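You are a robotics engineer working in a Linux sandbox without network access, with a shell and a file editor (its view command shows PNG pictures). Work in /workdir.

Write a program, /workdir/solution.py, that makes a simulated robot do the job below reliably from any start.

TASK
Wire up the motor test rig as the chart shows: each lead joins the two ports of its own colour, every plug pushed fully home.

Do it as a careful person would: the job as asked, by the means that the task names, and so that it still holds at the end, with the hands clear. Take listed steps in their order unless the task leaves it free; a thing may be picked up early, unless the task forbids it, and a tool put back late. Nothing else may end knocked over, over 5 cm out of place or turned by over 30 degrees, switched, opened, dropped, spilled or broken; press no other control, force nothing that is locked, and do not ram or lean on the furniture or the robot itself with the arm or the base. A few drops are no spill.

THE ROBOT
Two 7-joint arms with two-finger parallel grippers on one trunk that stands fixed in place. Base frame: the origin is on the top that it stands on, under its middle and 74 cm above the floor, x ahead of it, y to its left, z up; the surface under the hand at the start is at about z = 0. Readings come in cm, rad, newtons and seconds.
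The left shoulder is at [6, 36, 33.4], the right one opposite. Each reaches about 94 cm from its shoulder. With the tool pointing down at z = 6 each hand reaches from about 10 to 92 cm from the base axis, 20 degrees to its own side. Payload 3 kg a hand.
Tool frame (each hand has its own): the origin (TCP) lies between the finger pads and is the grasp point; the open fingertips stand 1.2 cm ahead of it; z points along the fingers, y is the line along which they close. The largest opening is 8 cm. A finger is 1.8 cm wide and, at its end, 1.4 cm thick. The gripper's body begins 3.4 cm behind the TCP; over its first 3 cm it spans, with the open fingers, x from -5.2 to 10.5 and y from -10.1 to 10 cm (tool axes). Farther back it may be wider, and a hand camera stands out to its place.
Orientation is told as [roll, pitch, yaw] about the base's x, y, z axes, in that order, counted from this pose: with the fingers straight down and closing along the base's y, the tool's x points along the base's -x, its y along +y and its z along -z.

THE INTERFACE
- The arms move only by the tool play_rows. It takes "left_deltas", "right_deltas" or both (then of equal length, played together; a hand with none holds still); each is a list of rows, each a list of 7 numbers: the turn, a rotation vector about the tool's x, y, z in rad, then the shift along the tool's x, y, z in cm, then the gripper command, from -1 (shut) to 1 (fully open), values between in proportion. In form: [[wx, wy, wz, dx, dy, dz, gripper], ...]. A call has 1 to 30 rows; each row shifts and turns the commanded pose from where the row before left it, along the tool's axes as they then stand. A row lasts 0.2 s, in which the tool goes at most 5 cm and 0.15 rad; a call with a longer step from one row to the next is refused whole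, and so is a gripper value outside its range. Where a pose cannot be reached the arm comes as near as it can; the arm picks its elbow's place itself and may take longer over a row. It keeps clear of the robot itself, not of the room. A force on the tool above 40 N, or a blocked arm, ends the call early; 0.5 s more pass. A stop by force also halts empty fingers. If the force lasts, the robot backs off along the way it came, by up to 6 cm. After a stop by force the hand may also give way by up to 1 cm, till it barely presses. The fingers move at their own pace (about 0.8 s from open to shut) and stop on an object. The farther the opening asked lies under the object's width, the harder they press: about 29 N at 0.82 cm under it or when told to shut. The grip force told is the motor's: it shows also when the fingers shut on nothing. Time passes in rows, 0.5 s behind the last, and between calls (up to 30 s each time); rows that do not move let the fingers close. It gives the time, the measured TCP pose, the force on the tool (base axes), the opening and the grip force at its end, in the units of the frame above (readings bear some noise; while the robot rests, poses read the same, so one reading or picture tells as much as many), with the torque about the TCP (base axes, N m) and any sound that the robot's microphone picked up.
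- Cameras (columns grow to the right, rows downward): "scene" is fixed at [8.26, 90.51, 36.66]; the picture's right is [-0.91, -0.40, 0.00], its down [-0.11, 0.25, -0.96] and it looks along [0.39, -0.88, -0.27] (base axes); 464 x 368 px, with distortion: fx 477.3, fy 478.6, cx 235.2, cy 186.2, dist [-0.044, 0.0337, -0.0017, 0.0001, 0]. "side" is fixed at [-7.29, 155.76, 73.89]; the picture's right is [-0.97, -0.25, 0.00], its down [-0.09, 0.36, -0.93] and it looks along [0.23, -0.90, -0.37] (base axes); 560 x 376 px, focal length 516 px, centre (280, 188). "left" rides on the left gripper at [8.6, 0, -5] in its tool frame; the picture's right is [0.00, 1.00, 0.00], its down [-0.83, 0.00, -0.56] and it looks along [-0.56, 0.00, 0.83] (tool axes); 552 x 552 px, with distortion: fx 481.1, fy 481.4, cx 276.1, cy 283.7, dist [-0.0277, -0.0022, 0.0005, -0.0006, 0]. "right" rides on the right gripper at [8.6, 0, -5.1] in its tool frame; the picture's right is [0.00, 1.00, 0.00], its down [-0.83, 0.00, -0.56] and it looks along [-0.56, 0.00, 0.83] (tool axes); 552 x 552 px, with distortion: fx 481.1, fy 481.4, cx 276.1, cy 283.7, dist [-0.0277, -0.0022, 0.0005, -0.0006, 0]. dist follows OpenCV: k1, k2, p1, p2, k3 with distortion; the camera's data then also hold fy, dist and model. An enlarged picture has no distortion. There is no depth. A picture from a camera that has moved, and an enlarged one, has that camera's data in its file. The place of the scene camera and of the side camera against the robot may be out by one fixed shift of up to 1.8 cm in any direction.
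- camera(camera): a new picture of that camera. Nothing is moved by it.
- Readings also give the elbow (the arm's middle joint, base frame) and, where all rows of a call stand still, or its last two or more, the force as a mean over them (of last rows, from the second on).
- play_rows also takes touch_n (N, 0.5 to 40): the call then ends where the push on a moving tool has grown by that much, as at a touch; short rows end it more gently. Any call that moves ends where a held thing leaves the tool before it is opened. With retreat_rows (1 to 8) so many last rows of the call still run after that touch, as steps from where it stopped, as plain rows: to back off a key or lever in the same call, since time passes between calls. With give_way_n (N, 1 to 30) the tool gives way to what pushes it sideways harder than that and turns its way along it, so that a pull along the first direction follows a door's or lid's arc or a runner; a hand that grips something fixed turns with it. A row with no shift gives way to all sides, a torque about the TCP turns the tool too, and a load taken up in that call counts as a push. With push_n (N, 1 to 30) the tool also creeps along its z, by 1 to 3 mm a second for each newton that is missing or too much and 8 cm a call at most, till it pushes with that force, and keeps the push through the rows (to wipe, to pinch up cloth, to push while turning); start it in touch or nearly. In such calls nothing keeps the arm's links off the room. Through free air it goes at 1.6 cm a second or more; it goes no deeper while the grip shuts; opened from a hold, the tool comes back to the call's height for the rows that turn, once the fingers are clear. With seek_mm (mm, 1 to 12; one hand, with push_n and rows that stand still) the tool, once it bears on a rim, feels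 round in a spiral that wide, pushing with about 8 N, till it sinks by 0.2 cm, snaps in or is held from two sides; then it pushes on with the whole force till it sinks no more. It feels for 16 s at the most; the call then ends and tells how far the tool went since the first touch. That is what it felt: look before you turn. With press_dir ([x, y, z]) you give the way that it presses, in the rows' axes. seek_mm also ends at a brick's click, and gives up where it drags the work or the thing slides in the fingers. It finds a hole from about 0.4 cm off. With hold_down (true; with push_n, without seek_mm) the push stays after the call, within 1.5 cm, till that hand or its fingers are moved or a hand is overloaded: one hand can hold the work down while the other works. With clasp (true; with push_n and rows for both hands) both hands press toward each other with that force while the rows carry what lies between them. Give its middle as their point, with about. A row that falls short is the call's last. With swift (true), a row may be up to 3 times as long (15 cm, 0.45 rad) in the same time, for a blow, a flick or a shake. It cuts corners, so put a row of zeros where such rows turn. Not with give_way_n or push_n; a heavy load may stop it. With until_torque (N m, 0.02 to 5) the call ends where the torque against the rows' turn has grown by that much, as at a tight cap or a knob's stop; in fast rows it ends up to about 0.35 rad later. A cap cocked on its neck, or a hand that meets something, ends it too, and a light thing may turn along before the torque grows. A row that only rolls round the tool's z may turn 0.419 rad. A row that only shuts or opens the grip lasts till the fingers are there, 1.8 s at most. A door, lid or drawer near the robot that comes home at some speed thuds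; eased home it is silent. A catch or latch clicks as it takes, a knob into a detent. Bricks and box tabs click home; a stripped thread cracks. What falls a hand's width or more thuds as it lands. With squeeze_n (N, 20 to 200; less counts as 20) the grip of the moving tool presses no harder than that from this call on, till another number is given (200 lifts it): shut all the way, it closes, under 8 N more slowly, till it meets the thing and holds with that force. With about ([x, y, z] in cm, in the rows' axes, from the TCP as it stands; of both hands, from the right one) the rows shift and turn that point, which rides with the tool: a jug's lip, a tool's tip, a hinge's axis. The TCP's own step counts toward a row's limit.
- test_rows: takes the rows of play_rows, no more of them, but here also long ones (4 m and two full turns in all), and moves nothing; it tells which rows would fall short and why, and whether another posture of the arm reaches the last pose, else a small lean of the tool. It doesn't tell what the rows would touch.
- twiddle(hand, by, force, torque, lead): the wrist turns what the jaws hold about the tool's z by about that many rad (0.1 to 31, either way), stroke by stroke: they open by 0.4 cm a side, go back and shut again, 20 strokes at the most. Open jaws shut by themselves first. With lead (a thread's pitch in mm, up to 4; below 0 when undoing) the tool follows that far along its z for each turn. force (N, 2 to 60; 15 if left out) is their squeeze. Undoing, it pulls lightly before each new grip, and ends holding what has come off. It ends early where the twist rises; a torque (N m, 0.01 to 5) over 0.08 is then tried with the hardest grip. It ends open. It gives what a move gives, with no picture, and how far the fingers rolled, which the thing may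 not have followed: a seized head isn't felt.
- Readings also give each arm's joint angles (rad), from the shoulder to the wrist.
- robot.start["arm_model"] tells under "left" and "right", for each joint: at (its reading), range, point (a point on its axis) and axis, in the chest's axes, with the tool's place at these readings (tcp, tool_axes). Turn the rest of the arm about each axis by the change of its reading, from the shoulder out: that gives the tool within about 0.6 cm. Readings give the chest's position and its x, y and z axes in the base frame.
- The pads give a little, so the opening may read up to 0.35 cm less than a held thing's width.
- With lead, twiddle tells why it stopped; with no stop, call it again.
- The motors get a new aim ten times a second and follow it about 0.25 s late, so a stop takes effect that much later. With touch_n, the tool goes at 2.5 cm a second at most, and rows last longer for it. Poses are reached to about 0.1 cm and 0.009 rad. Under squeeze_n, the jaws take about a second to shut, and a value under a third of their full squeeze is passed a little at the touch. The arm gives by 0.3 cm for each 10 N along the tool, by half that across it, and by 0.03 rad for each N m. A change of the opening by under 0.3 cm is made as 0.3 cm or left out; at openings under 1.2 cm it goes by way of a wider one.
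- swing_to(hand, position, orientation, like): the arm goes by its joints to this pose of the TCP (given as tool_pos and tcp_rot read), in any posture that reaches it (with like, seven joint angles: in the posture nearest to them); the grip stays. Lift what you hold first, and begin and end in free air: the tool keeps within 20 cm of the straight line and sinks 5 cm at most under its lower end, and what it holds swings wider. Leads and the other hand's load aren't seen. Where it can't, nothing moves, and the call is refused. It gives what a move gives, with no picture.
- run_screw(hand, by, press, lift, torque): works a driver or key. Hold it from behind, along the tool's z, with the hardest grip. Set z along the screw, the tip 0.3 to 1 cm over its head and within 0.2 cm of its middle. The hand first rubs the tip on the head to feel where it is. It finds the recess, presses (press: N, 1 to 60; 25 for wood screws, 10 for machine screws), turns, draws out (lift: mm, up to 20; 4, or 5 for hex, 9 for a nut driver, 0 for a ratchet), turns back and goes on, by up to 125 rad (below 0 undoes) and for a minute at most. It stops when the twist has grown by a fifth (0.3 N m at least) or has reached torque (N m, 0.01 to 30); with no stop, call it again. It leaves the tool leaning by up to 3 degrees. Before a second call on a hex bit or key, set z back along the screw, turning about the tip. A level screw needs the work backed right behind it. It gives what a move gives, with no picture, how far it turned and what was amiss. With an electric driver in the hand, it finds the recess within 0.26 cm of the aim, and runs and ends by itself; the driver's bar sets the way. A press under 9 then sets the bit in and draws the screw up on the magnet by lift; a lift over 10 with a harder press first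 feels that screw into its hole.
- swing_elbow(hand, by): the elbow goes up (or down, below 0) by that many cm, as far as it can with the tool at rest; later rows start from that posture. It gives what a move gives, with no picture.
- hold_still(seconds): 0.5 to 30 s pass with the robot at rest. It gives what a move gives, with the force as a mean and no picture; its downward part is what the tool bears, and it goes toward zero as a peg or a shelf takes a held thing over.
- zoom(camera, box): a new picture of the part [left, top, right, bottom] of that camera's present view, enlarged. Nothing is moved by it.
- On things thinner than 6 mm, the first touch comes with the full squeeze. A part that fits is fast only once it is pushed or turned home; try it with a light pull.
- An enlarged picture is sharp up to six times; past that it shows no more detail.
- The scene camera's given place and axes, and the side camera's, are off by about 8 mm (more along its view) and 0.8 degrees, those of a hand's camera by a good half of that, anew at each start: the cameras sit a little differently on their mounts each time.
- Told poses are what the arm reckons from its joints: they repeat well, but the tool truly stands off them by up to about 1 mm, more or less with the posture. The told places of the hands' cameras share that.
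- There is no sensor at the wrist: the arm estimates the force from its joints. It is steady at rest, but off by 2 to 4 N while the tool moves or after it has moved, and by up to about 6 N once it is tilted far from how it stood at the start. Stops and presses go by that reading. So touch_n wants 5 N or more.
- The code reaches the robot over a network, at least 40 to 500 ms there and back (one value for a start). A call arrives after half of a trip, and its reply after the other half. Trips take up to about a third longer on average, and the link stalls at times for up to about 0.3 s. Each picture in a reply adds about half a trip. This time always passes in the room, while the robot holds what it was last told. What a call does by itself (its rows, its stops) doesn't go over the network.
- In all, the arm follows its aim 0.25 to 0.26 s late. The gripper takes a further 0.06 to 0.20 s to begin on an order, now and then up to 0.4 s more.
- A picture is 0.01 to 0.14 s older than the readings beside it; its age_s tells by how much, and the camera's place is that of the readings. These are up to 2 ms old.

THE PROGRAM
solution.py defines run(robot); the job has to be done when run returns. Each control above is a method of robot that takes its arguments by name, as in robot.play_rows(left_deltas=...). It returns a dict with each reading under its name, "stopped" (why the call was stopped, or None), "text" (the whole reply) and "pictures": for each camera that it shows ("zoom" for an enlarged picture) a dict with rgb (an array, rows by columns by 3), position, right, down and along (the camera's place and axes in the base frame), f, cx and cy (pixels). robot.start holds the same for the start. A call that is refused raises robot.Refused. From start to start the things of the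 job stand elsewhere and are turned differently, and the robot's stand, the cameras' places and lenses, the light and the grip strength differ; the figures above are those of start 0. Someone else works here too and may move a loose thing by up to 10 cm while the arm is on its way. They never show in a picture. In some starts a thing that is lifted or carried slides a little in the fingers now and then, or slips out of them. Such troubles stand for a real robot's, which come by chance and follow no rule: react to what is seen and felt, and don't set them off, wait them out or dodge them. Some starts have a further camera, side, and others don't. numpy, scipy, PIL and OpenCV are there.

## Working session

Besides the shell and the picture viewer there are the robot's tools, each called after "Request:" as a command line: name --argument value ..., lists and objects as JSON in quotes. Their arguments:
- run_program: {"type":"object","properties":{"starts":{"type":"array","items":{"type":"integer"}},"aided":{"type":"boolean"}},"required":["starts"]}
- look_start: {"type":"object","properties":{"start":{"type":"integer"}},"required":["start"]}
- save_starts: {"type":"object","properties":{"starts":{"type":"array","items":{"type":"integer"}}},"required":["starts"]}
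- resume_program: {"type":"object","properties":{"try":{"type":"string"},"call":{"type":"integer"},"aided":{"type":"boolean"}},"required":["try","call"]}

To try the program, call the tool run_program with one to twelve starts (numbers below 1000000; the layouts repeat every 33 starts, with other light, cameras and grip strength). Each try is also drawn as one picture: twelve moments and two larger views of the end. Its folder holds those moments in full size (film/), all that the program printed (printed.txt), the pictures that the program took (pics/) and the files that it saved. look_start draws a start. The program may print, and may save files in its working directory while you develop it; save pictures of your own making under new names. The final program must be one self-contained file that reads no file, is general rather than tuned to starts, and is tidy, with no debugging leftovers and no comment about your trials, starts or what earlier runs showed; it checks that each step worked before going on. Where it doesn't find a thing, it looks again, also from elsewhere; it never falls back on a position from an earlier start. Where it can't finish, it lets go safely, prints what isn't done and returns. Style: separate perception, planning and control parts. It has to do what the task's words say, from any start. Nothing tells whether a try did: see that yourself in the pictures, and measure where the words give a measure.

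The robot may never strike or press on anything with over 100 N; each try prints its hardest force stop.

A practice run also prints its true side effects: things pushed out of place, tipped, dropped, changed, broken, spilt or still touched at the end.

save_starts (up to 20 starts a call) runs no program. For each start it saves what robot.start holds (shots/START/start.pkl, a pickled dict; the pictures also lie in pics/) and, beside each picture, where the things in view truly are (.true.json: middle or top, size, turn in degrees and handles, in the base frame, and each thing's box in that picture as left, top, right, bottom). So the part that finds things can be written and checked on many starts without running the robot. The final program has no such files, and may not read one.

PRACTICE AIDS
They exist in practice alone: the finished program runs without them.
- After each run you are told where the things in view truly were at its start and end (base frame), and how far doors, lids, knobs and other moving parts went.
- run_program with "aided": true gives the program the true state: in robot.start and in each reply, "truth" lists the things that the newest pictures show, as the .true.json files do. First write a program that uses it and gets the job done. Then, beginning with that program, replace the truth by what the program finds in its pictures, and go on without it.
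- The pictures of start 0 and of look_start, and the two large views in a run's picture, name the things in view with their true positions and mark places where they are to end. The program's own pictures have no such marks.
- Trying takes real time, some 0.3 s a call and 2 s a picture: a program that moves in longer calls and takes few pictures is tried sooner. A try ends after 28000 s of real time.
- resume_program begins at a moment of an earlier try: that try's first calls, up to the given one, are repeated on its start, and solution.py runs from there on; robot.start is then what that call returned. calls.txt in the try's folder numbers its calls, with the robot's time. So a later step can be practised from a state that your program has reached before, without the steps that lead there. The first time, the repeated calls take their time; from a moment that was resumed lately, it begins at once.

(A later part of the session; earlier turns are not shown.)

```bash
cd /workdir && wc -l src/*.py && cat src/i_job.py
```

```text
   131 src/a_geometry.py
    63 src/b_things.py
    77 src/c_vision.py
   113 src/d1_rig.py
   137 src/d2_colours.py
   293 src/d3_plugs.py
   128 src/e_arm.py
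   197 src/f_room.py
   578 src/g_plans.py
   132 src/h1_hands.py
    39 src/h2_eyes.py
   648 src/i_job.py
  2536 total
# =============================================================================
# The job: its steps, their checks, and what to do where one fails
# =============================================================================

# The leans about the tool's axes, in degrees, through which a binding blade is rocked.
ROCKING = ((0, 4, 0), (0, -4, 0), (3, 0, 3), (-3, 0, -3), (0, 9, 0), (0, -9, 0), (-3, 0, 5), (3, 0, -5), (0, 0, 0))

# How far a plug may be off its hold (as in PlugShape.nudge) once it has been taken, carried, or pushed.
TAKEN, CARRIED, PUSHED = (0.15, 0.1, 0.2, 0.01, 0.08), (0.02, 0.1, 0.1, 0.01, 0.04), (0.08, 0.1, 0.35, 0.01, 0.15)

OVER_CABLES = 6.0       # with the tool so high over a port, its pads do not get under the leads nearby

# The hands and the yaws, in degrees, with which the ports are looked at.
CHECKING_SIDES = (("left", -40), ("left", -100), ("left", 10), ("right", 50), ("right", 100), ("right", 145))


class Job:
    ROUNDS, ATTEMPTS = 5, 6

    def __init__(self, robot):
        self.hands, self.room, self.floor = Hands(robot), Room(), Floor()
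        self.planner = Planner(robot.start, self.room, self.floor)
        self.arms = self.planner.arms
        self.eyes = Eyes(self.hands, self.arms)
        self.rigs = {}          # the rig's pose as each arm reckons it
        self.ports = {}         # colour: its two ports, the outer one first
        self.spots = {}         # colour: where its lead was last seen or left
        self.loads = {}         # hand: what it holds
        self.high = set()       # the ports whose plugs stood high at the last check
        self.pushes = np.zeros(PORT_COUNT, int)     # how often each port's plug was seated again

    def wire_up(self):
        for subject, step in (("rig", self.study_rig), ("bench", self.survey)):
            if not any(self.attempt(subject, step) for _ in range(3)):
                return
        for _ in range(self.ROUNDS):
            self.wire_leads()
            if self.attempt("ports", self.check_ports, 0.25) and not self.undone():
                break

    def undone(self):
        """The colours of the leads that have not been seen with both plugs fully home."""
        return [colour for colour in COLOURS
                if not self.ports or not self.wired(colour) or self.high & set(self.ports[colour])]

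    def wired(self, colour):
        return all(port in self.room.seated for port in self.ports[colour])

    def wire_leads(self):
        """Bring one plug after another home, always of the first lead that lacks one and has attempts left."""
        attempts = dict.fromkeys(COLOURS, self.ATTEMPTS)
        while due := [colour for colour in COLOURS if attempts[colour] and not self.wired(colour)]:
            attempts[due[0]] -= 1
            if not self.attempt(f"{due[0]} lead", self.connect, self.errand(due[0])) or self.hands.pops:
                self.attempt("ports", self.check_ports)

    def attempt(self, subject, step, *arguments):
        """Tells whether the step worked; if not, the hands are empty and back again."""
        try:
            step(*arguments)
            return True
        except Trouble as trouble:
            print(f"{subject}: {trouble}")
            self.recover()
            return False

    def errand(self, colour):
        first, second = sorted(self.ports[colour], key=lambda port: port in self.room.seated)
        return self.planner.errand(PlugShape(colour), first, second if second in self.room.seated else None)

    def connect(self, errand):
        try:
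            giver = self.pick_up(errand)
        except NoGrasp as trouble:
            self.rearrange(errand, trouble.plug)
            raise
        self.hand_over(giver, errand)
        self.plug_in(other(giver), errand)

    def rearrange(self, errand, plug):
        """Lay a lead whose plugs cannot be taken down anew; if need be, unplug its other end for that."""
        shape, picks = errand.shape, []
        if errand.anchor is None:
            picks, plug = self.planner.pinches(self.planner.on_lead(shape, plug)), None
        elif plug is not None:
            picks = self.planner.pinches(self.planner.at_plug(shape, plug))
        if shape.colour in self.spots:
            self.planner.note_mishap(self.spots[shape.colour])
        if picks:
            self.pinch_up(errand, picks[0], plug)
            self.set_down(picks[0].hand)
            self.rest(picks[0].hand)
        elif errand.anchor is not None:
            back = self.planner.errand(shape, errand.anchor_port, None)
            self.plug_in(self.unplug(back), back)

    def recover(self):
        """Put down what is still held, and bring both hands back."""
        for hand in sorted(HANDS, key=lambda hand: hand in self.loads):
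            for step in (self.set_down, self.let_go, self.rest):
                try:
                    step(hand)
                except Trouble as trouble:
                    print(trouble)

    # --- moving ------------------------------------------------------------------------------------

    def go(self, hand, joints, load=None):
        """Swing to the posture, planning anew where the arm leaves its way; tells whether it got there."""
        arm = self.arms[hand]
        if np.abs(self.hands.joints(hand) - joints).max() < 0.02:
            return True
        for _ in range(3):
            way = self.planner.route(hand, self.hands.state(), joints, load)
            if way is None:
                break
            if all(self.hands.swing(hand, arm, posture) for posture in way):
                return True
            if self.hands.is_at(hand, arm.poses(joints[None])[0]):
                return True
        return False

    def go_to_any(self, hand, poses, dislike=0.0):
        joints, _, cost = self.planner.approaches(hand, np.array(poses), self.hands.width(hand),
                                                  near=self.hands.joints(hand))
        cost = cost + dislike
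        cost[~self.planner.clear_of_partner(hand, joints, 8, self.hands.joints(other(hand)))] = np.inf
        return any(self.go(hand, joints[i]) for i in np.argsort(cost)[:3] if np.isfinite(cost[i]))

    def rest(self, hand):
        """Bring the arm back; where it finds no way, it first draws the hand back."""
        for _ in range(4):
            if self.go(hand, self.planner.rests[hand]):
                return
            self.hands.touch(hand, self.planner.retreat(hand, self.hands.state()), 12, 0.5)
        raise Trouble(f"the {hand} arm found no way back")

    def look_at(self, hand, point, distance):
        ways = np.array(list(itertools.product((0, -40, 40, -80, 80), (0, -14, 12)))) * DEG
        poses = [viewing_pose(point, distance, yaw, STRAIGHT_DOWN + lean) for yaw, lean in ways]
        return self.go_to_any(hand, poses, np.abs(ways) @ (0.3, 4))

    # --- getting to know the bench -----------------------------------------------------------------

    def study_rig(self):
        for hand in HANDS:
            pose = self.hands.pose(hand)
            self.hands.slide(hand, shifted(pose, max(36 - pose[2, 3], 0.1) * UP), 4)
        self.rest("right")
        for place in ((35, 3, 0), (25, 12, 0), (40, 18, 0), (35, -12, 0), (20, -5, 0)):
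            if self.look_at("left", np.array(place), 44):
                self.room.rig = find_rig(self.eyes.view("left"))
                if self.room.rig is not None:
                    break
        else:
            raise Trouble("the rig was not found")
        for hand in HANDS:
            self.study_camera(hand)
            self.rest(hand)
        if not self.ports:
            raise Trouble("the ports' colours were not made out")

    def study_camera(self, hand):
        """See the ports from several sides, to learn the camera's mount and colours and the rig's pose."""
        middle, side, views = apply(self.room.rig, (-3.5, 3, 2.6)), self.arms[hand].side, []
        for distance, yaw, pitch in ((38, 0, 34), (27, 0, 5), (27, 50, 5), (27, 95, 0), (27, 95, 28), (27, 140, 30)):
            poses = [viewing_pose(middle, distance + more, -side * yaw * DEG, pitch * DEG) for more in (0, 6)]
            if self.go_to_any(hand, poses, (0, 1)):
                views.append(self.eyes.view(hand))
        self.eyes.mounts[hand], self.rigs[hand] = calibrate(views, self.room.rig)
        self.room.rig = self.rigs[hand]
        self.eyes.palettes[hand] = Palette(views[0], self.room.rig)
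        self.ports = self.ports or pair_ports(views, self.eyes.palettes[hand], self.room.rig)
        self.room.pairs = list(self.ports.values())

    def survey(self):
        """Look the whole bench over for the chart and the loose leads."""
        views = []
        for hand in HANDS:
            for x, y in ((15, 19), (40, 22)):
                if self.look_at(hand, np.array([x, self.arms[hand].side * y, 0]), 46):
                    views.append(self.eyes.view(hand))
                    self.floor.take_in(views[-1], self.room)
            self.rest(hand)
        if self.room.chart is None:
            self.room.chart = find_chart(self.floor)
        for colour in COLOURS:
            shape = PlugShape(colour)
            if not any(port in self.room.seated for port in self.ports[colour]):
                found = distinct([plug for view in views for plug in find_plugs(view, shape, self.room)], shape)
                places = [shape.centre(plug) for _, plug in found[:1]] + [p for p, _ in self.floor.strands(colour)]
                self.spots.update({colour: place for place in places[:1]})

    def watch_ports(self, weight):
        """Look at the ports from one side after another, till it is plain what each of them holds."""
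        watches = [PortWatch(port, PlugShape(colour)) for colour, ports in self.ports.items() for port in ports]
        for hand, yaw in CHECKING_SIDES:
            doubtful = [watch for watch in watches if not watch.is_plain(weight)]
            if doubtful:
                self.rest(other(hand))
                self.hands.fingers(hand, 8)
                middle = np.mean([self.room.port(watch.port) for watch in doubtful], 0)
                poses = [viewing_pose(middle, far, yaw * DEG, pitch * DEG) for far in (30, 36) for pitch in (-7, 2)]
                for watch in doubtful if self.go_to_any(hand, poses, np.arange(4)) else ():
                    watch.take_in(self.eyes.port_view(hand, self.room.port(watch.port)), self.rigs[hand])
        for hand in HANDS:
            self.rest(hand)
        return [watch for watch in watches if watch.rises]

    def check_ports(self, weight=0.06):
        """Note which ports hold a plug, and see to the plugs that are not fully home."""
        self.hands.pops, self.high = 0, set()
        watches = self.watch_ports(weight)
        for watch in watches:
            if not watch.is_empty():
                self.room.seated.setdefault(watch.port, np.zeros(3))
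            elif watch.port in self.room.seated:
                print(f"{watch.shape.colour} lead: a plug is out of its port again")
                self.spots[watch.shape.colour] = self.room.port(watch.port) + 4 * self.room.seated.pop(watch.port)
        for watch in watches:
            if not watch.is_empty() and watch.rise() > watch.HOME:
                print(f"{watch.shape.colour} lead: a plug stands {watch.rise():.2f} cm high")
                self.high.add(watch.port)
                self.attempt(f"{watch.shape.colour} lead", self.seat_again, watch.shape, watch.port, watch.rise())

    # --- taking a lead up --------------------------------------------------------------------------

    def look_for(self, errand):
        """Look for the lead's loose plugs from one place after another. Each time that there seem to be
        some, gives the hand that sees them and each (score, pose)."""
        shape = errand.shape
        for attempt in range(3):
            if attempt == 2 and errand.anchor is None or shape.colour not in self.spots:
                self.survey()
            spot = self.spots.get(shape.colour, self.room.port(errand.port))
            if errand.anchor is not None and attempt:
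                spot = errand.anchor + (3 - 2 * attempt) * 5 * np.cross(UP, unit(spot - errand.anchor))
            hand = "left" if spot[1] > 0 else "right"
            self.rest(other(hand))
            self.hands.fingers(hand, 8)
            if self.look_at(hand, spot * (1, 1, 0), 34 + 5 * attempt):
                view = self.eyes.view(hand)
                self.floor.take_in(view, self.room)
                found = [(score, plug) for score, plug in find_plugs(view, shape, self.room)
                         if errand.anchor is None or length(plug[:3, 3] - errand.anchor) < CABLE_LENGTH + 3]
                if found:
                    yield hand, found[:2]

    def look_from_side(self, hand, shape, plug):
        """A close view of a lying plug from its side, in a list that is empty if there is no way to one."""
        middle, yaw = shape.centre(plug), np.arctan2(plug[1, 2], plug[0, 2])
        ways = np.array(list(itertools.product((-90, 90), (0, -25, 25, -50, 50), (0, 10), (26, 33))))
        poses = np.array([viewing_pose(middle, far, yaw + (side + off) * DEG, pitch * DEG)
                          for side, off, pitch, far in ways])
        rays = middle + np.arange(2, 14, 2)[:, None, None] * unit((poses @ CAMERA)[:, :3, 3] - middle)
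        hidden = 5 * (self.room.distance(rays).min(0) < 0.5) + (self.room.loop_distance(rays).min(0) < 0)
        found = self.go_to_any(hand, poses, np.abs(ways) @ (0, 0.03, 0.08, 0.08) + hidden)
        return [self.eyes.close_view(hand, middle + UP, 10)] if found else []

    def loose_plugs(self, errand):
        """The lead's loose plugs that a closer look confirms, the handiest first, each with its views."""
        shape, confirmed = errand.shape, False
        for hand, found in self.look_for(errand):
            found = ranked((min((pick.cost for pick in self.planner.picks(shape, plug)), default=50) - 5 * score,
                            plug, self.eyes.close_view(hand, shape.centre(plug), 10)) for score, plug in found)
            for _, plug, above in found:
                views = [above] + self.look_from_side(hand, shape, plug)
                plug, fit = locate_resting_plug(views, shape, plug, self.room)
                if fit > 0.58:
                    confirmed = True
                    yield plug, views
            if confirmed:
                return

    def choose_pick(self, errand):
        """The best grasp, with its plug, the roll of that plug's blade, and the side to which the cable bends."""
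        shape = errand.shape
        stuck = None
        for plug, views in self.loose_plugs(errand):
< truncated lines 294-383 >
...ros(3)):
        self.loads[hand] = load
        self.floor.forget(load.shape.colour)
        pose = self.hands.pose(hand)
        _, top, _ = self.planner.lift(hand, self.hands.joints(hand), pose, load, toward)
        rise = min(top[2, 3] - pose[2, 3], 3)
        self.hands.trace(hand, [shifted(pose, rise * UP), top], 1.5, exact=False)

    # --- passing a plug on -------------------------------------------------------------------------

    def hand_over(self, giver, errand):
        """Pass the plug to the other hand, which takes it from behind, pointing along the fingers."""
        shape, taker, load = errand.shape, other(giver), self.loads[giver]
        grip, insertions = self.planner.takers_grip(taker, errand)
        for meeting in self.planner.meetings(giver, self.hands.joints(giver), load, errand, grip, insertions)[:6]:
            if self.go(giver, meeting.giving, load):
                self.hands.fingers(taker, TAKE_OPENING)
                if self.go(taker, meeting.hover):
                    break
        else:
            raise Trouble("the hands cannot meet")
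        view = self.eyes.grip_view(taker, giver, shape.centre(load.hold), 7)
        seen, fit = track_plug(view, 0.1, shape, load.hold, (0.2, 0.02, 0.15, 0.02, 0.15))
        pose = self.hands.pose(giver) @ (seen if fit > 0.5 else load.hold) @ turn("z", meeting.roll) @ inverse(grip)
        self.grasp(taker, pose, TAKE_OPENING, (0.8, 1.35))
        hold = grip @ turn("z", -meeting.roll if shape.keyed else 0)
        self.loads = {taker: Load(shape, hold, load.anchor, meeting.curl, meeting.outlet)}
        away = backed(self.hands.pose(giver), HOVER)
        for opening in PICK_OPENING + np.array((1, 2.5)):
            self.hands.fingers(giver, opening)
            if not self.hands.touch(giver, away, 10, 0.5):
                break
        self.rest(giver)
        self.measure_hold(taker)

    def measure_hold(self, hand, spread=TAKEN, least_fit=0.25):
        """See how the plug sits in the fingers; tells how far the camera has it beside their middle."""
        load, shape = self.loads[hand], self.loads[hand].shape
        view = self.eyes.grip_view(hand, hand, shape.points(load.hold, 1.8)[0], 5)
        hold, fit = track_plug(view, 0.03, PlugShape(shape.colour, load.hold), load.hold, spread)
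        if shape.keyed:
            blade, blade_fit = track_blade([view], shape, hold)
            hold, fit = (blade, blade_fit) if blade_fit > 0.6 else (hold, fit)
        hold = hold if fit > 0.4 else load.hold
        if fit < least_fit or hold[2, 2] < np.cos(20 * DEG):
            raise Trouble("the plug sits badly in the fingers")
        load.hold = centred(hold)
        return hold[1, 3]

    # --- plugging in and putting down --------------------------------------------------------------

    def plug_in(self, hand, errand):
        shape, load, self.room.rig = errand.shape, self.loads[hand], self.rigs[hand]
        ways = self.planner.insertions(hand, errand, load.hold, (0, np.pi) if shape.keyed else ROLLS,
                                       self.hands.joints(hand), load.curl)
        way = self.lay_down(hand, errand, ways) if load.anchor is None else self.go_over_port(hand, ways)
        self.push_home(hand, errand, way.roll)
        self.leave_plug(hand, errand)

    def push_home(self, hand, errand, roll, sweep=False):
        if errand.shape.keyed:
            self.push_blade_home(hand, errand, roll)
        else:
            self.push_pin_home(hand, errand, roll, sweep)

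    def leave_plug(self, hand, errand):
        """Press a plug that has snapped in right down, and let go of it."""
        load, watch = self.loads.pop(hand), PortWatch(errand.port, errand.shape)
        port = self.room.port(errand.port)
        self.room.seated.pop(errand.port, None)
        cramped = self.planner.finger_clearance(self.hands.pose(hand), 1.1) < 0.3
        self.room.seated[errand.port] = BEARINGS[bearing_of(self.hands.pose(hand)[:3, :3] @ load.curl)]
        if cramped:     # the fingertips may have come down on the rig
            self.hands.relax(hand)
            self.regrip(hand, shifted(self.hands.pose(hand), 0.35 * UP))
        self.hands.ease_in(hand, 20)
        self.hands.relax(hand)
        self.loosen(hand)
        watch.take_in(self.eyes.port_view(hand, port), self.room.rig)
        self.hands.shift(hand, max(port[2] + OVER_CABLES - self.hands.pose(hand)[2, 3], 0.1) * UP)
        self.withdraw(hand, load.outlet)
        self.rest(hand)
        if watch.is_amiss():
            raise Trouble("the plug does not look home")

    def seat_again(self, shape, port, rise):
        """Push on a plug that stands high. If that was in vain, a cable may lie under it: then it is put in anew."""
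        self.pushes[port] += 1
        if self.pushes[port] > 5:
            raise Trouble("it does not go further in")
        partner, = set(self.ports[shape.colour]) - {port}
        errand = self.planner.errand(shape, port, partner if partner in self.room.seated else None)
        hand = self.grasp_standing(errand, rise)
        if self.pushes[port] % 2:
            self.hands.ease_in(hand, 24)
        else:
            self.draw_out(hand, port)
            axes = inverse(seated_pose(self.room.rig, port, shape)) @ self.hands.pose(hand) @ self.loads[hand].hold
            self.push_home(hand, errand, np.arctan2(axes[1, 0], axes[0, 0]), sweep=True)
        self.leave_plug(hand, errand)

    def go_over_port(self, hand, ways):
        """Go to the first of the insertions to which there is a way, and give it."""
        for way in ways[:4]:
            if self.go(hand, way.hover, self.loads[hand]):
                return way
        raise Trouble("there is no way to the port")

    def lay_down(self, hand, errand, ways):
        """Go to the port so that the lead's other plug comes to lie beside the rig; gives the insertion."""
        load = self.loads[hand]
        for first, poses, way in itertools.islice(self.planner.lay_downs(hand, errand, ways, load.curl), 4):
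            if self.go(hand, first, load):
                out = unit((poses[0] - way.pose)[:3, 3] * (1, 1, 0))
                self.hands.trace(hand, poses[1:], 1.2)
                self.planner.note_laying(errand.port, out)
                self.spots[load.shape.colour] = self.room.port(errand.port) + 12 * out
                return way
        raise Trouble("there is no way to lay the lead down")

    def push_pin_home(self, hand, errand, roll, sweep):
        """Line the pin up with its hole, feel for that, and push till the plug snaps in."""
        load, shape, port = self.loads[hand], errand.shape, self.room.port(errand.port)
        seat = seated_pose(self.room.rig, errand.port, shape) @ turn("z", roll)
        favoured = unit((self.spots[shape.colour] - port if load.anchor is None else port - load.anchor) * (1, 1, 0))
        entries = self.planner.entries(errand, load, seat @ inverse(load.hold), favoured)
        for tried, shifts in enumerate(itertools.islice(entries, sweep, 4 + sweep)):
            self.hands.slide(hand, shifted(seat @ inverse(load.hold), (shape.pin + 2.5) * UP), 1.0)
            aside = self.measure_hold(hand, PUSHED, 0.66) if tried else self.measure_hold(hand, CARRIED)
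            tool = shifted(seat, self.disc_offset(hand, port)) @ inverse(shifted(load.hold, (0, aside, 0)))
            self.hands.trace(hand, [shifted(tool, by) for by in shifts], 0.6)
            snapped = self.hands.press(hand, 10, seek_mm=4)
            *astray, height = (self.hands.pose(hand) - tool)[:3, 3]
            if -0.2 < height < shape.pin - 0.25 and length(np.array(astray)) < 0.45:
                if snapped or self.twist_home(hand) or self.grip_anew(hand, seat) and self.twist_home(hand):
                    return
            self.hands.relax(hand)
        self.hands.shift(hand, 3 * UP)
        raise Trouble("the plug did not snap in")

    def disc_offset(self, hand, place):
        """By how much the hand's camera has a port off its place; nothing, where it is not clearly seen."""
        offset = locate_discs(self.eyes.close_view(hand, place, 5), place[None], 0.2)[0] - place
        return offset if length(offset) < 0.3 else np.zeros(3)

    def twist_home(self, hand):
        """Push on a pin that has entered its hole, twisting it to and fro if it binds; tells whether it snapped in."""
        if self.hands.ease_in(hand, 24):
            return True
        tip = self.loads[hand].hold[:3, 3]
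        spins = self.planner.twisting(hand, self.hands.joints(hand), self.hands.pose(hand), tip)
        return any(not self.hands.reading["stopped"] and self.hands.rock(hand, 25, spins, tip) for _ in range(2))

    def grip_anew(self, hand, seat):
        """Take a plug that has slid in the fingers straight again; tells whether it stood in its hole for that."""
        load = self.loads[hand]
        self.hands.relax(hand)
        if not self.hands.is_caught(hand):
            return False
        load.hold = make_pose(load.hold[2, 3] * UP)
        home = seat @ inverse(load.hold)
        rise = max((self.hands.pose(hand) - home)[2, 3], 0.3, 0.45 - self.planner.finger_clearance(home, 1.1))
        self.regrip(hand, shifted(home, rise * UP))
        return True

    def regrip(self, hand, pose):
        self.hands.fingers(hand, RELEASE_OPENING)
        self.hands.slide(hand, pose, 0.3)
        self.hands.fingers(hand, 0)

    def push_blade_home(self, hand, errand, roll):
        """Line the blade up with its slot, tap about for that, and push till the plug snaps in."""
        for _ in range(4):
            mouth = self.line_up_blade(hand, errand, roll)
            if self.tap_for_slot(hand, mouth) and self.rock_home(hand):
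                return
            self.hands.relax(hand)
            self.hands.shift(hand, 3.5 * UP)
            self.measure_hold(hand, PUSHED)
        raise Trouble("the plug did not snap in")

    def line_up_blade(self, hand, errand, roll):
        """Measure the blade in the fingers against several backgrounds, and the port from close by.
        Gives the plug's pose with its tip in the slot's mouth."""
        load, shape, views = self.loads[hand], errand.shape, []
        mouth = shifted(seated_pose(self.room.rig, errand.port, shape), shape.pin * UP)
        for height in (7.5, 5, 2.5):
            self.hands.slide(hand, shifted(mouth @ turn("z", roll) @ inverse(load.hold), height * UP))
            views.append(self.eyes.grip_view(hand, hand, load.hold[:3, 3], 4))
        hold, fit = track_blade(views, shape, load.hold)
        load.hold = hold if fit > 0.58 else load.hold
        self.hands.shift(hand, 1.5 * UP)
        ways = [way for half in (0, np.pi)
                for way in self.planner.insertions(hand, errand, load.hold, [roll + half], self.hands.joints(hand))]
        mouth = mouth @ turn("z", self.go_over_port(hand, ways).roll)
        self.hands.slide(hand, shifted(mouth @ inverse(load.hold), 2.5 * UP))
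        return shifted(mouth, self.disc_offset(hand, mouth[:3, 3]))

    def tap(self, hand, plug):
        """Set the held plug down lightly at this pose; gives where it came to rest."""
        load, now = self.loads[hand], self.hands.pose(hand)
        goal = plug @ inverse(load.hold)
        self.hands.trace(hand, [shifted(now, ((goal - now)[2, 3] + 0.5) * UP), shifted(goal, 0.5 * UP),
                                shifted(goal, 0.3 * UP)], 0.7)
        self.hands.touch(hand, shifted(goal, -0.9 * UP), 7, 0.08)
        return self.hands.pose(hand) @ load.hold

    def tap_for_slot(self, hand, mouth):
        """Tap till the blade sinks into the slot; tells whether it did.

        The picture leaves the tip's place open along the line of sight, which a tap beside the slot settles."""
        load, search = self.loads[hand], SlotSearch(mouth)
        tip = self.tap(hand, shifted(mouth @ make_pose((0, 0.6, 0)), 0.3 * UP))[:3, 3]
        sight = tip - (self.hands.pose(hand) @ CAMERA)[:3, 3]
        load.hold = shifted(load.hold, (mouth[2, 3] - tip[2]) * sight / sight[2] @ self.hands.pose(hand)[:3, :3])
        for _ in range(9):
            plug = self.tap(hand, search.best())
            if plug[2, 3] < mouth[2, 3] - 0.22:
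                return True
            search.rule_out(plug)
        return False

    def rock_home(self, hand):
        """Push on a blade that has entered its slot, rocking it where it binds; tells whether it snapped in."""
        tip, leaning = self.loads[hand].hold[:3, 3], np.zeros(3)
        snapped = self.hands.heard("snap") or self.hands.ease_in(hand, 24)
        for lean in np.array(ROCKING) * DEG:
            if snapped:
                break
            snapped, leaning = self.hands.rock(hand, 24, [(lean - leaning) / 5] * 5, tip), lean
        return snapped or self.hands.press(hand, 30, seek_mm=1)

    def set_down(self, hand):
        """Lay what the hand holds on a bare part of the table, and let go of it there."""
        load = self.loads.pop(hand, None)
        if load is None:
            return
        self.spots[load.shape.colour] = self.hands.pose(hand)[:3, 3]
        if self.hands.width(hand) > 0.12:
            self.take_up(hand, load)
            del self.loads[hand]
            for first, poses in itertools.islice(self.planner.set_downs(hand, self.hands.joints(hand), load), 4):
                if self.go(hand, first, load):
                    self.spots[load.shape.colour] = (0.3 * poses[0] + 0.7 * poses[-1])[:3, 3]
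                    self.hands.trace(hand, poses[1:-1], 1.2)
                    self.hands.touch(hand, poses[-1], 8, 0.4)
                    break
            else:
                pose = self.hands.pose(hand)
                self.hands.touch(hand, shifted(pose, -self.planner.headroom(pose, load) * UP), 8, 1.0)
            self.let_go(hand, load.outlet)

    def let_go(self, hand, outlet=0):
        """Open the fingers a little, and draw them off the plug and its cable."""
        if self.hands.opening[hand] > 5 or np.abs(self.hands.joints(hand) - self.planner.rests[hand]).max() < 0.1:
            return
        self.loosen(hand)
        self.withdraw(hand, outlet)

    def loosen(self, hand):
        self.hands.fingers(hand, max(self.hands.opening[hand], RELEASE_OPENING))
        self.hands.back(hand, 2.2)

    def withdraw(self, hand, outlet):
        opening, way = self.planner.withdrawal(hand, self.hands.joints(hand), self.hands.pose(hand), outlet)
        self.hands.fingers(hand, opening)
        self.hands.play(hand, way)
        self.hands.fingers(hand, 6)


def centred(hold):
    """The hold once the fingers have pressed the plug into their middle plane."""
    along = hold[:3, 2]
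    return shifted(tilted(hold, np.cross(along, unit(along * (1, 0, 1)))), (0, -hold[1, 3], 0))


def run(robot):
    job = Job(robot)
    job.wire_up()
    print(f"Leads not done: {', '.join(job.undone())}." if job.undone() else "All leads are wired.")
```

```bash
cd /workdir && cat src/h1_hands.py
```

```text
# =============================================================================
# Control: the hands and their cameras
# =============================================================================

class Hands:
    """The robot's calls, with its latest readings and the hands' commanded openings."""

    def __init__(self, robot):
        self.robot = robot
        self.reading = robot.start
        self.opening = {hand: 8.0 for hand in HANDS}
        self.pops = 0           # how often a plug was heard to come out

    def ask(self, tool, **arguments):
        try:
            return getattr(self.robot, tool)(**arguments)
        except self.robot.Refused as refusal:
            raise Refusal(f"{tool} was refused ({refusal})") from refusal

    def call(self, tool, **arguments):
        self.reading = self.ask(tool, **arguments)
        self.pops += self.heard("pop")

    def pose(self, hand):
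        roll, pitch, yaw = self.reading[hand + "_tcp_rot"]
        return tool_pose(self.reading[hand + "_tool_pos"], yaw, pitch, roll)

    def joints(self, hand):
        return np.array(self.reading[hand + "_joint angles"])

    def width(self, hand):
        return self.reading[hand + "_grip_width"]

    def force(self, hand):
        return np.array(self.reading[hand + "_ft_force"])

    def state(self):
        return {hand: (self.joints(hand), self.width(hand)) for hand in HANDS}

    def heard(self, sound):
        return any(line.startswith("heard") and sound in line for line in self.reading["text"].splitlines())

    def play(self, hand, poses, **options):
        """Lead the tool through the poses; tells why it was stopped, if it was."""
        steps = inverse(np.concatenate([self.pose(hand)[None], poses[:-1]])) @ poses
        rows = np.column_stack([Rotation.from_matrix(steps[:, :3, :3]).as_rotvec(), steps[:, :3, 3],
                                np.full(len(steps), self.opening[hand] / 4 - 1)])
        rows[:, :6] = rows[:, :6].round(6)
        for first in range(0, len(rows), 30):
            self.call("play_rows", **{hand + "_deltas": rows[first:first + 30].tolist()}, **options)
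            if self.reading["stopped"]:
                break
        return self.reading["stopped"]

    def slide(self, hand, goal, step=2.5):
        self.trace(hand, [goal], step)

    def trace(self, hand, corners, step, exact=True):
        """Go straight from corner to corner; if exact, the last has to be reached."""
        stopped = self.play(hand, chained([self.pose(hand), *corners], step))
        if exact and not stopped and not self.is_at(hand, corners[-1]):     # an arm that began bent ends beside it
            stopped = self.play(hand, straight(self.pose(hand), corners[-1], step))
        if stopped or exact and not self.is_at(hand, corners[-1]):
            raise Trouble(f"the {hand} hand did not get there ({stopped or 'out of reach'})")

    def is_at(self, hand, pose):
        return length((self.pose(hand) - pose)[:3, 3]) < 0.6 and angle_between(self.pose(hand), pose) < 0.06

    def shift(self, hand, by, step=1.0):
        """Move the tool by so much, as far as it goes."""
        self.play(hand, straight(self.pose(hand), shifted(self.pose(hand), by), step))

    def back(self, hand, distance):
        self.shift(hand, -distance * self.pose(hand)[:3, 2])

    def stand(self, hand, rows=1, **options):
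        return self.play(hand, np.array([self.pose(hand)] * rows), **options)

    def fingers(self, hand, opening):
        if opening != self.opening[hand] or abs(opening - self.width(hand)) > 0.3:
            self.opening[hand] = opening
            self.stand(hand)

    def press(self, hand, force, rows=2, **options):
        """Push straight down till the force is reached; tells whether a plug snapped in."""
        self.stand(hand, rows, push_n=force, press_dir=(-self.pose(hand)[2, :3]).tolist(), **options)
        return self.heard("snap")

    def ease_in(self, hand, force):
        """Press, and give way sideways so that the plug does not bind."""
        return self.press(hand, force, 8, give_way_n=2)

    def relax(self, hand):
        """Take most of a push off, so that the bent arm does not spring forward when the fingers open."""
        self.ease_in(hand, 5)

    def is_caught(self, hand):
        """Whether what the hand holds resists small moves to both sides."""
        across, forces = self.pose(hand)[:3, 1], []
        for by in (0.3, -0.6, 0.3):
            self.shift(hand, by * across, 0.15)
            forces.append(self.force(hand) @ across)
        return forces[1] - forces[0] > 9

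    def touch(self, hand, goal, force, step):
        """Go slowly toward the goal till the hand meets something; tells whether it did."""
        return self.play(hand, straight(self.pose(hand), goal, step), touch_n=force)

    def rock(self, hand, force, spins, pivot):
        """Keep pushing while the tool makes small turns about a point in its frame; tells whether a plug snapped in."""
        rows = [[*spin, 0, 0, 0, self.opening[hand] / 4 - 1] for spin in np.vstack([spins, np.zeros((3, 3))]).tolist()]
        self.call("play_rows", **{hand + "_deltas": rows}, push_n=force, about=pivot.tolist())
        return self.heard("snap")

    def swing(self, hand, arm, joints):
        """Go to the posture by the joints; where the robot declines that, lead the tool along the same way.
        Tells whether the arm came to about that posture."""
        poses = arm.poses(joint_line(self.joints(hand), joints))
        try:
            self.call("swing_to", hand=hand, position=poses[-1, :3, 3].tolist(), like=joints.tolist(),
                      orientation=Rotation.from_matrix(poses[-1, :3, :3] @ TOOL_DOWN).as_euler("xyz").tolist())
        except Refusal:
            self.play(hand, chained([self.pose(hand), *poses[1:]], 3))
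        if self.reading["stopped"]:
            raise Trouble(f"the {hand} arm was stopped ({self.reading['stopped']})")
        return self.is_at(hand, poses[-1]) and np.abs(self.joints(hand) - joints).max() < 0.3

    def picture(self, hand):
        return self.ask("camera", camera=hand)["pictures"][hand]

    def enlarged(self, hand, box):
        return self.ask("zoom", camera=hand, box=[int(round(v)) for v in box])["pictures"]["zoom"]
```

```bash
cd /workdir && sed -n 288,388p src/i_job.py
```

```text
        """Take a plug by its front end, across the fingers; tells with which hand."""
        shape = errand.shape
        pick, plug, roll, curl = self.choose_pick(errand)
        with self.planner.venture(pick.pose[:3, 3]):
            self.hover(pick)
            near = self.eyes.close_view(pick.hand, shape.points(plug, 2.0)[0], 7)
            plug, (fit,) = fit_plug([near], [1e-3], shape, plug, (0.03, 0.3, 0.2, 0.1, 0.02))
            if fit < 0.4:
                raise Trouble("the plug is not where it was seen")
            for play in (0.06, -0.1):
                pose = self.planner.front_grasp(shape, plug, *pick.way, play)
                if pose is not None:
                    break
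            else:
                raise Trouble("there is no room for the fingers")
            self.grasp(pick.hand, pose, PICK_OPENING, (0.8, 1.35))
        hold = centred(inverse(self.hands.pose(pick.hand)) @ plug @ roll)
        self.take_up(pick.hand, Load(shape, hold, errand.anchor, curl @ pose[:3, :3]))
        return pick.hand

    def pinch_up(self, errand, pick, plug):
        """Take a lead by any part of it, or close to the plug if that is given."""
        with self.planner.venture(pick.pose[:3, 3]):
            self.hover(pick)
            self.grasp(pick.hand, pick.pose, PINCH_OPENING, (0.15, 1.6))
        hold = make_pose((0, 0, 0.9)) @ turn("y", 90 * DEG) if plug is None else centred(inverse(pick.pose) @ plug)
        self.take_up(pick.hand, Load(errand.shape, hold, errand.anchor))

    def unplug(self, errand):
        """Draw a plug out of the errand's port; tells with which hand."""
        hand = self.grasp_standing(errand)
        self.draw_out(hand, errand.port)
        toward = 0.8 * (self.spots[errand.shape.colour] - self.room.port(errand.port)) * (1, 1, 0)
        self.take_up(hand, self.loads[hand], toward)
        return hand

    def grasp_standing(self, errand, rise=0.0):
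        """Take hold of the plug in the errand's port, so that its cable runs out between the fingers;
        tells with which hand."""
        for _, hand, grip, way in self.planner.standing_grasps(errand.shape, errand.port)[:4]:
            self.rest(other(hand))
            self.hands.fingers(hand, RELEASE_OPENING + 1)
            if self.go(hand, way.hover):
                break
        else:
            raise Trouble("there is no way to the plug in its port")
        self.room.rig = self.rigs[hand]
        plug = shifted(seated_pose(self.room.rig, errand.port, errand.shape), rise * UP)
        pose = plug @ turn("z", way.roll) @ inverse(grip)
        self.planner.note_grip(errand.port, pose[:3, 1])
        self.grasp(hand, pose, RELEASE_OPENING, (0.8, 1.35), 2.3)
        curl = self.room.seated[errand.port] @ pose[:3, :3]
        hold = inverse(pose) @ plug if errand.shape.keyed else grip
        self.loads[hand] = Load(errand.shape, hold, errand.anchor, curl, np.sign(curl[0]))
        return hand

    def draw_out(self, hand, port):
        del self.room.seated[port]
        self.hands.shift(hand, 2.5 * UP, 0.25)
        self.hands.pops = 0

    def hover(self, pick):
        self.rest(other(pick.hand))
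        self.hands.fingers(pick.hand, PICK_OPENING + 1.5)
        if not self.go(pick.hand, pick.hover):
            raise Trouble("there is no way to the lead")

    def grasp(self, hand, pose, opening, widths, slow=1.4):
        """Come in along the fingers and shut them; what they hold has to be as wide as expected."""
        self.hands.opening[hand] = opening
        self.hands.slide(hand, backed(pose, slow), 1.2)
        self.hands.touch(hand, pose, 12, 0.25)
        if length((self.hands.pose(hand) - pose)[:3, 3]) > 0.4:
            raise Trouble("something is in the fingers' way")
        self.hands.fingers(hand, 0)
        if self.hands.reading["stopped"]:
            self.hands.back(hand, 0.08)
            self.hands.fingers(hand, 0)
        if not widths[0] < self.hands.width(hand) < widths[1]:
            raise Trouble("the grasp missed")

    def take_up(self, hand, load, toward=np.zeros(3)):
        self.loads[hand] = load
        self.floor.forget(load.shape.colour)
        pose = self.hands.pose(hand)
        _, top, _ = self.planner.lift(hand, self.hands.joints(hand), pose, load, toward)
        rise = min(top[2, 3] - pose[2, 3], 3)
        self.hands.trace(hand, [shifted(pose, rise * UP), top], 1.5, exact=False)

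    # --- passing a plug on -------------------------------------------------------------------------

    def hand_over(self, giver, errand):
        """Pass the plug to the other hand, which takes it from behind, pointing along the fingers."""
        shape, taker, load = errand.shape, other(giver), self.loads[giver]
        grip, insertions = self.planner.takers_grip(taker, errand)
        for meeting in self.planner.meetings(giver, self.hands.joints(giver), load, errand, grip, insertions)[:6]:
            if self.go(giver, meeting.giving, load):
                self.hands.fingers(taker, TAKE_OPENING)
                if self.go(taker, meeting.hover):
                    break
        else:
```

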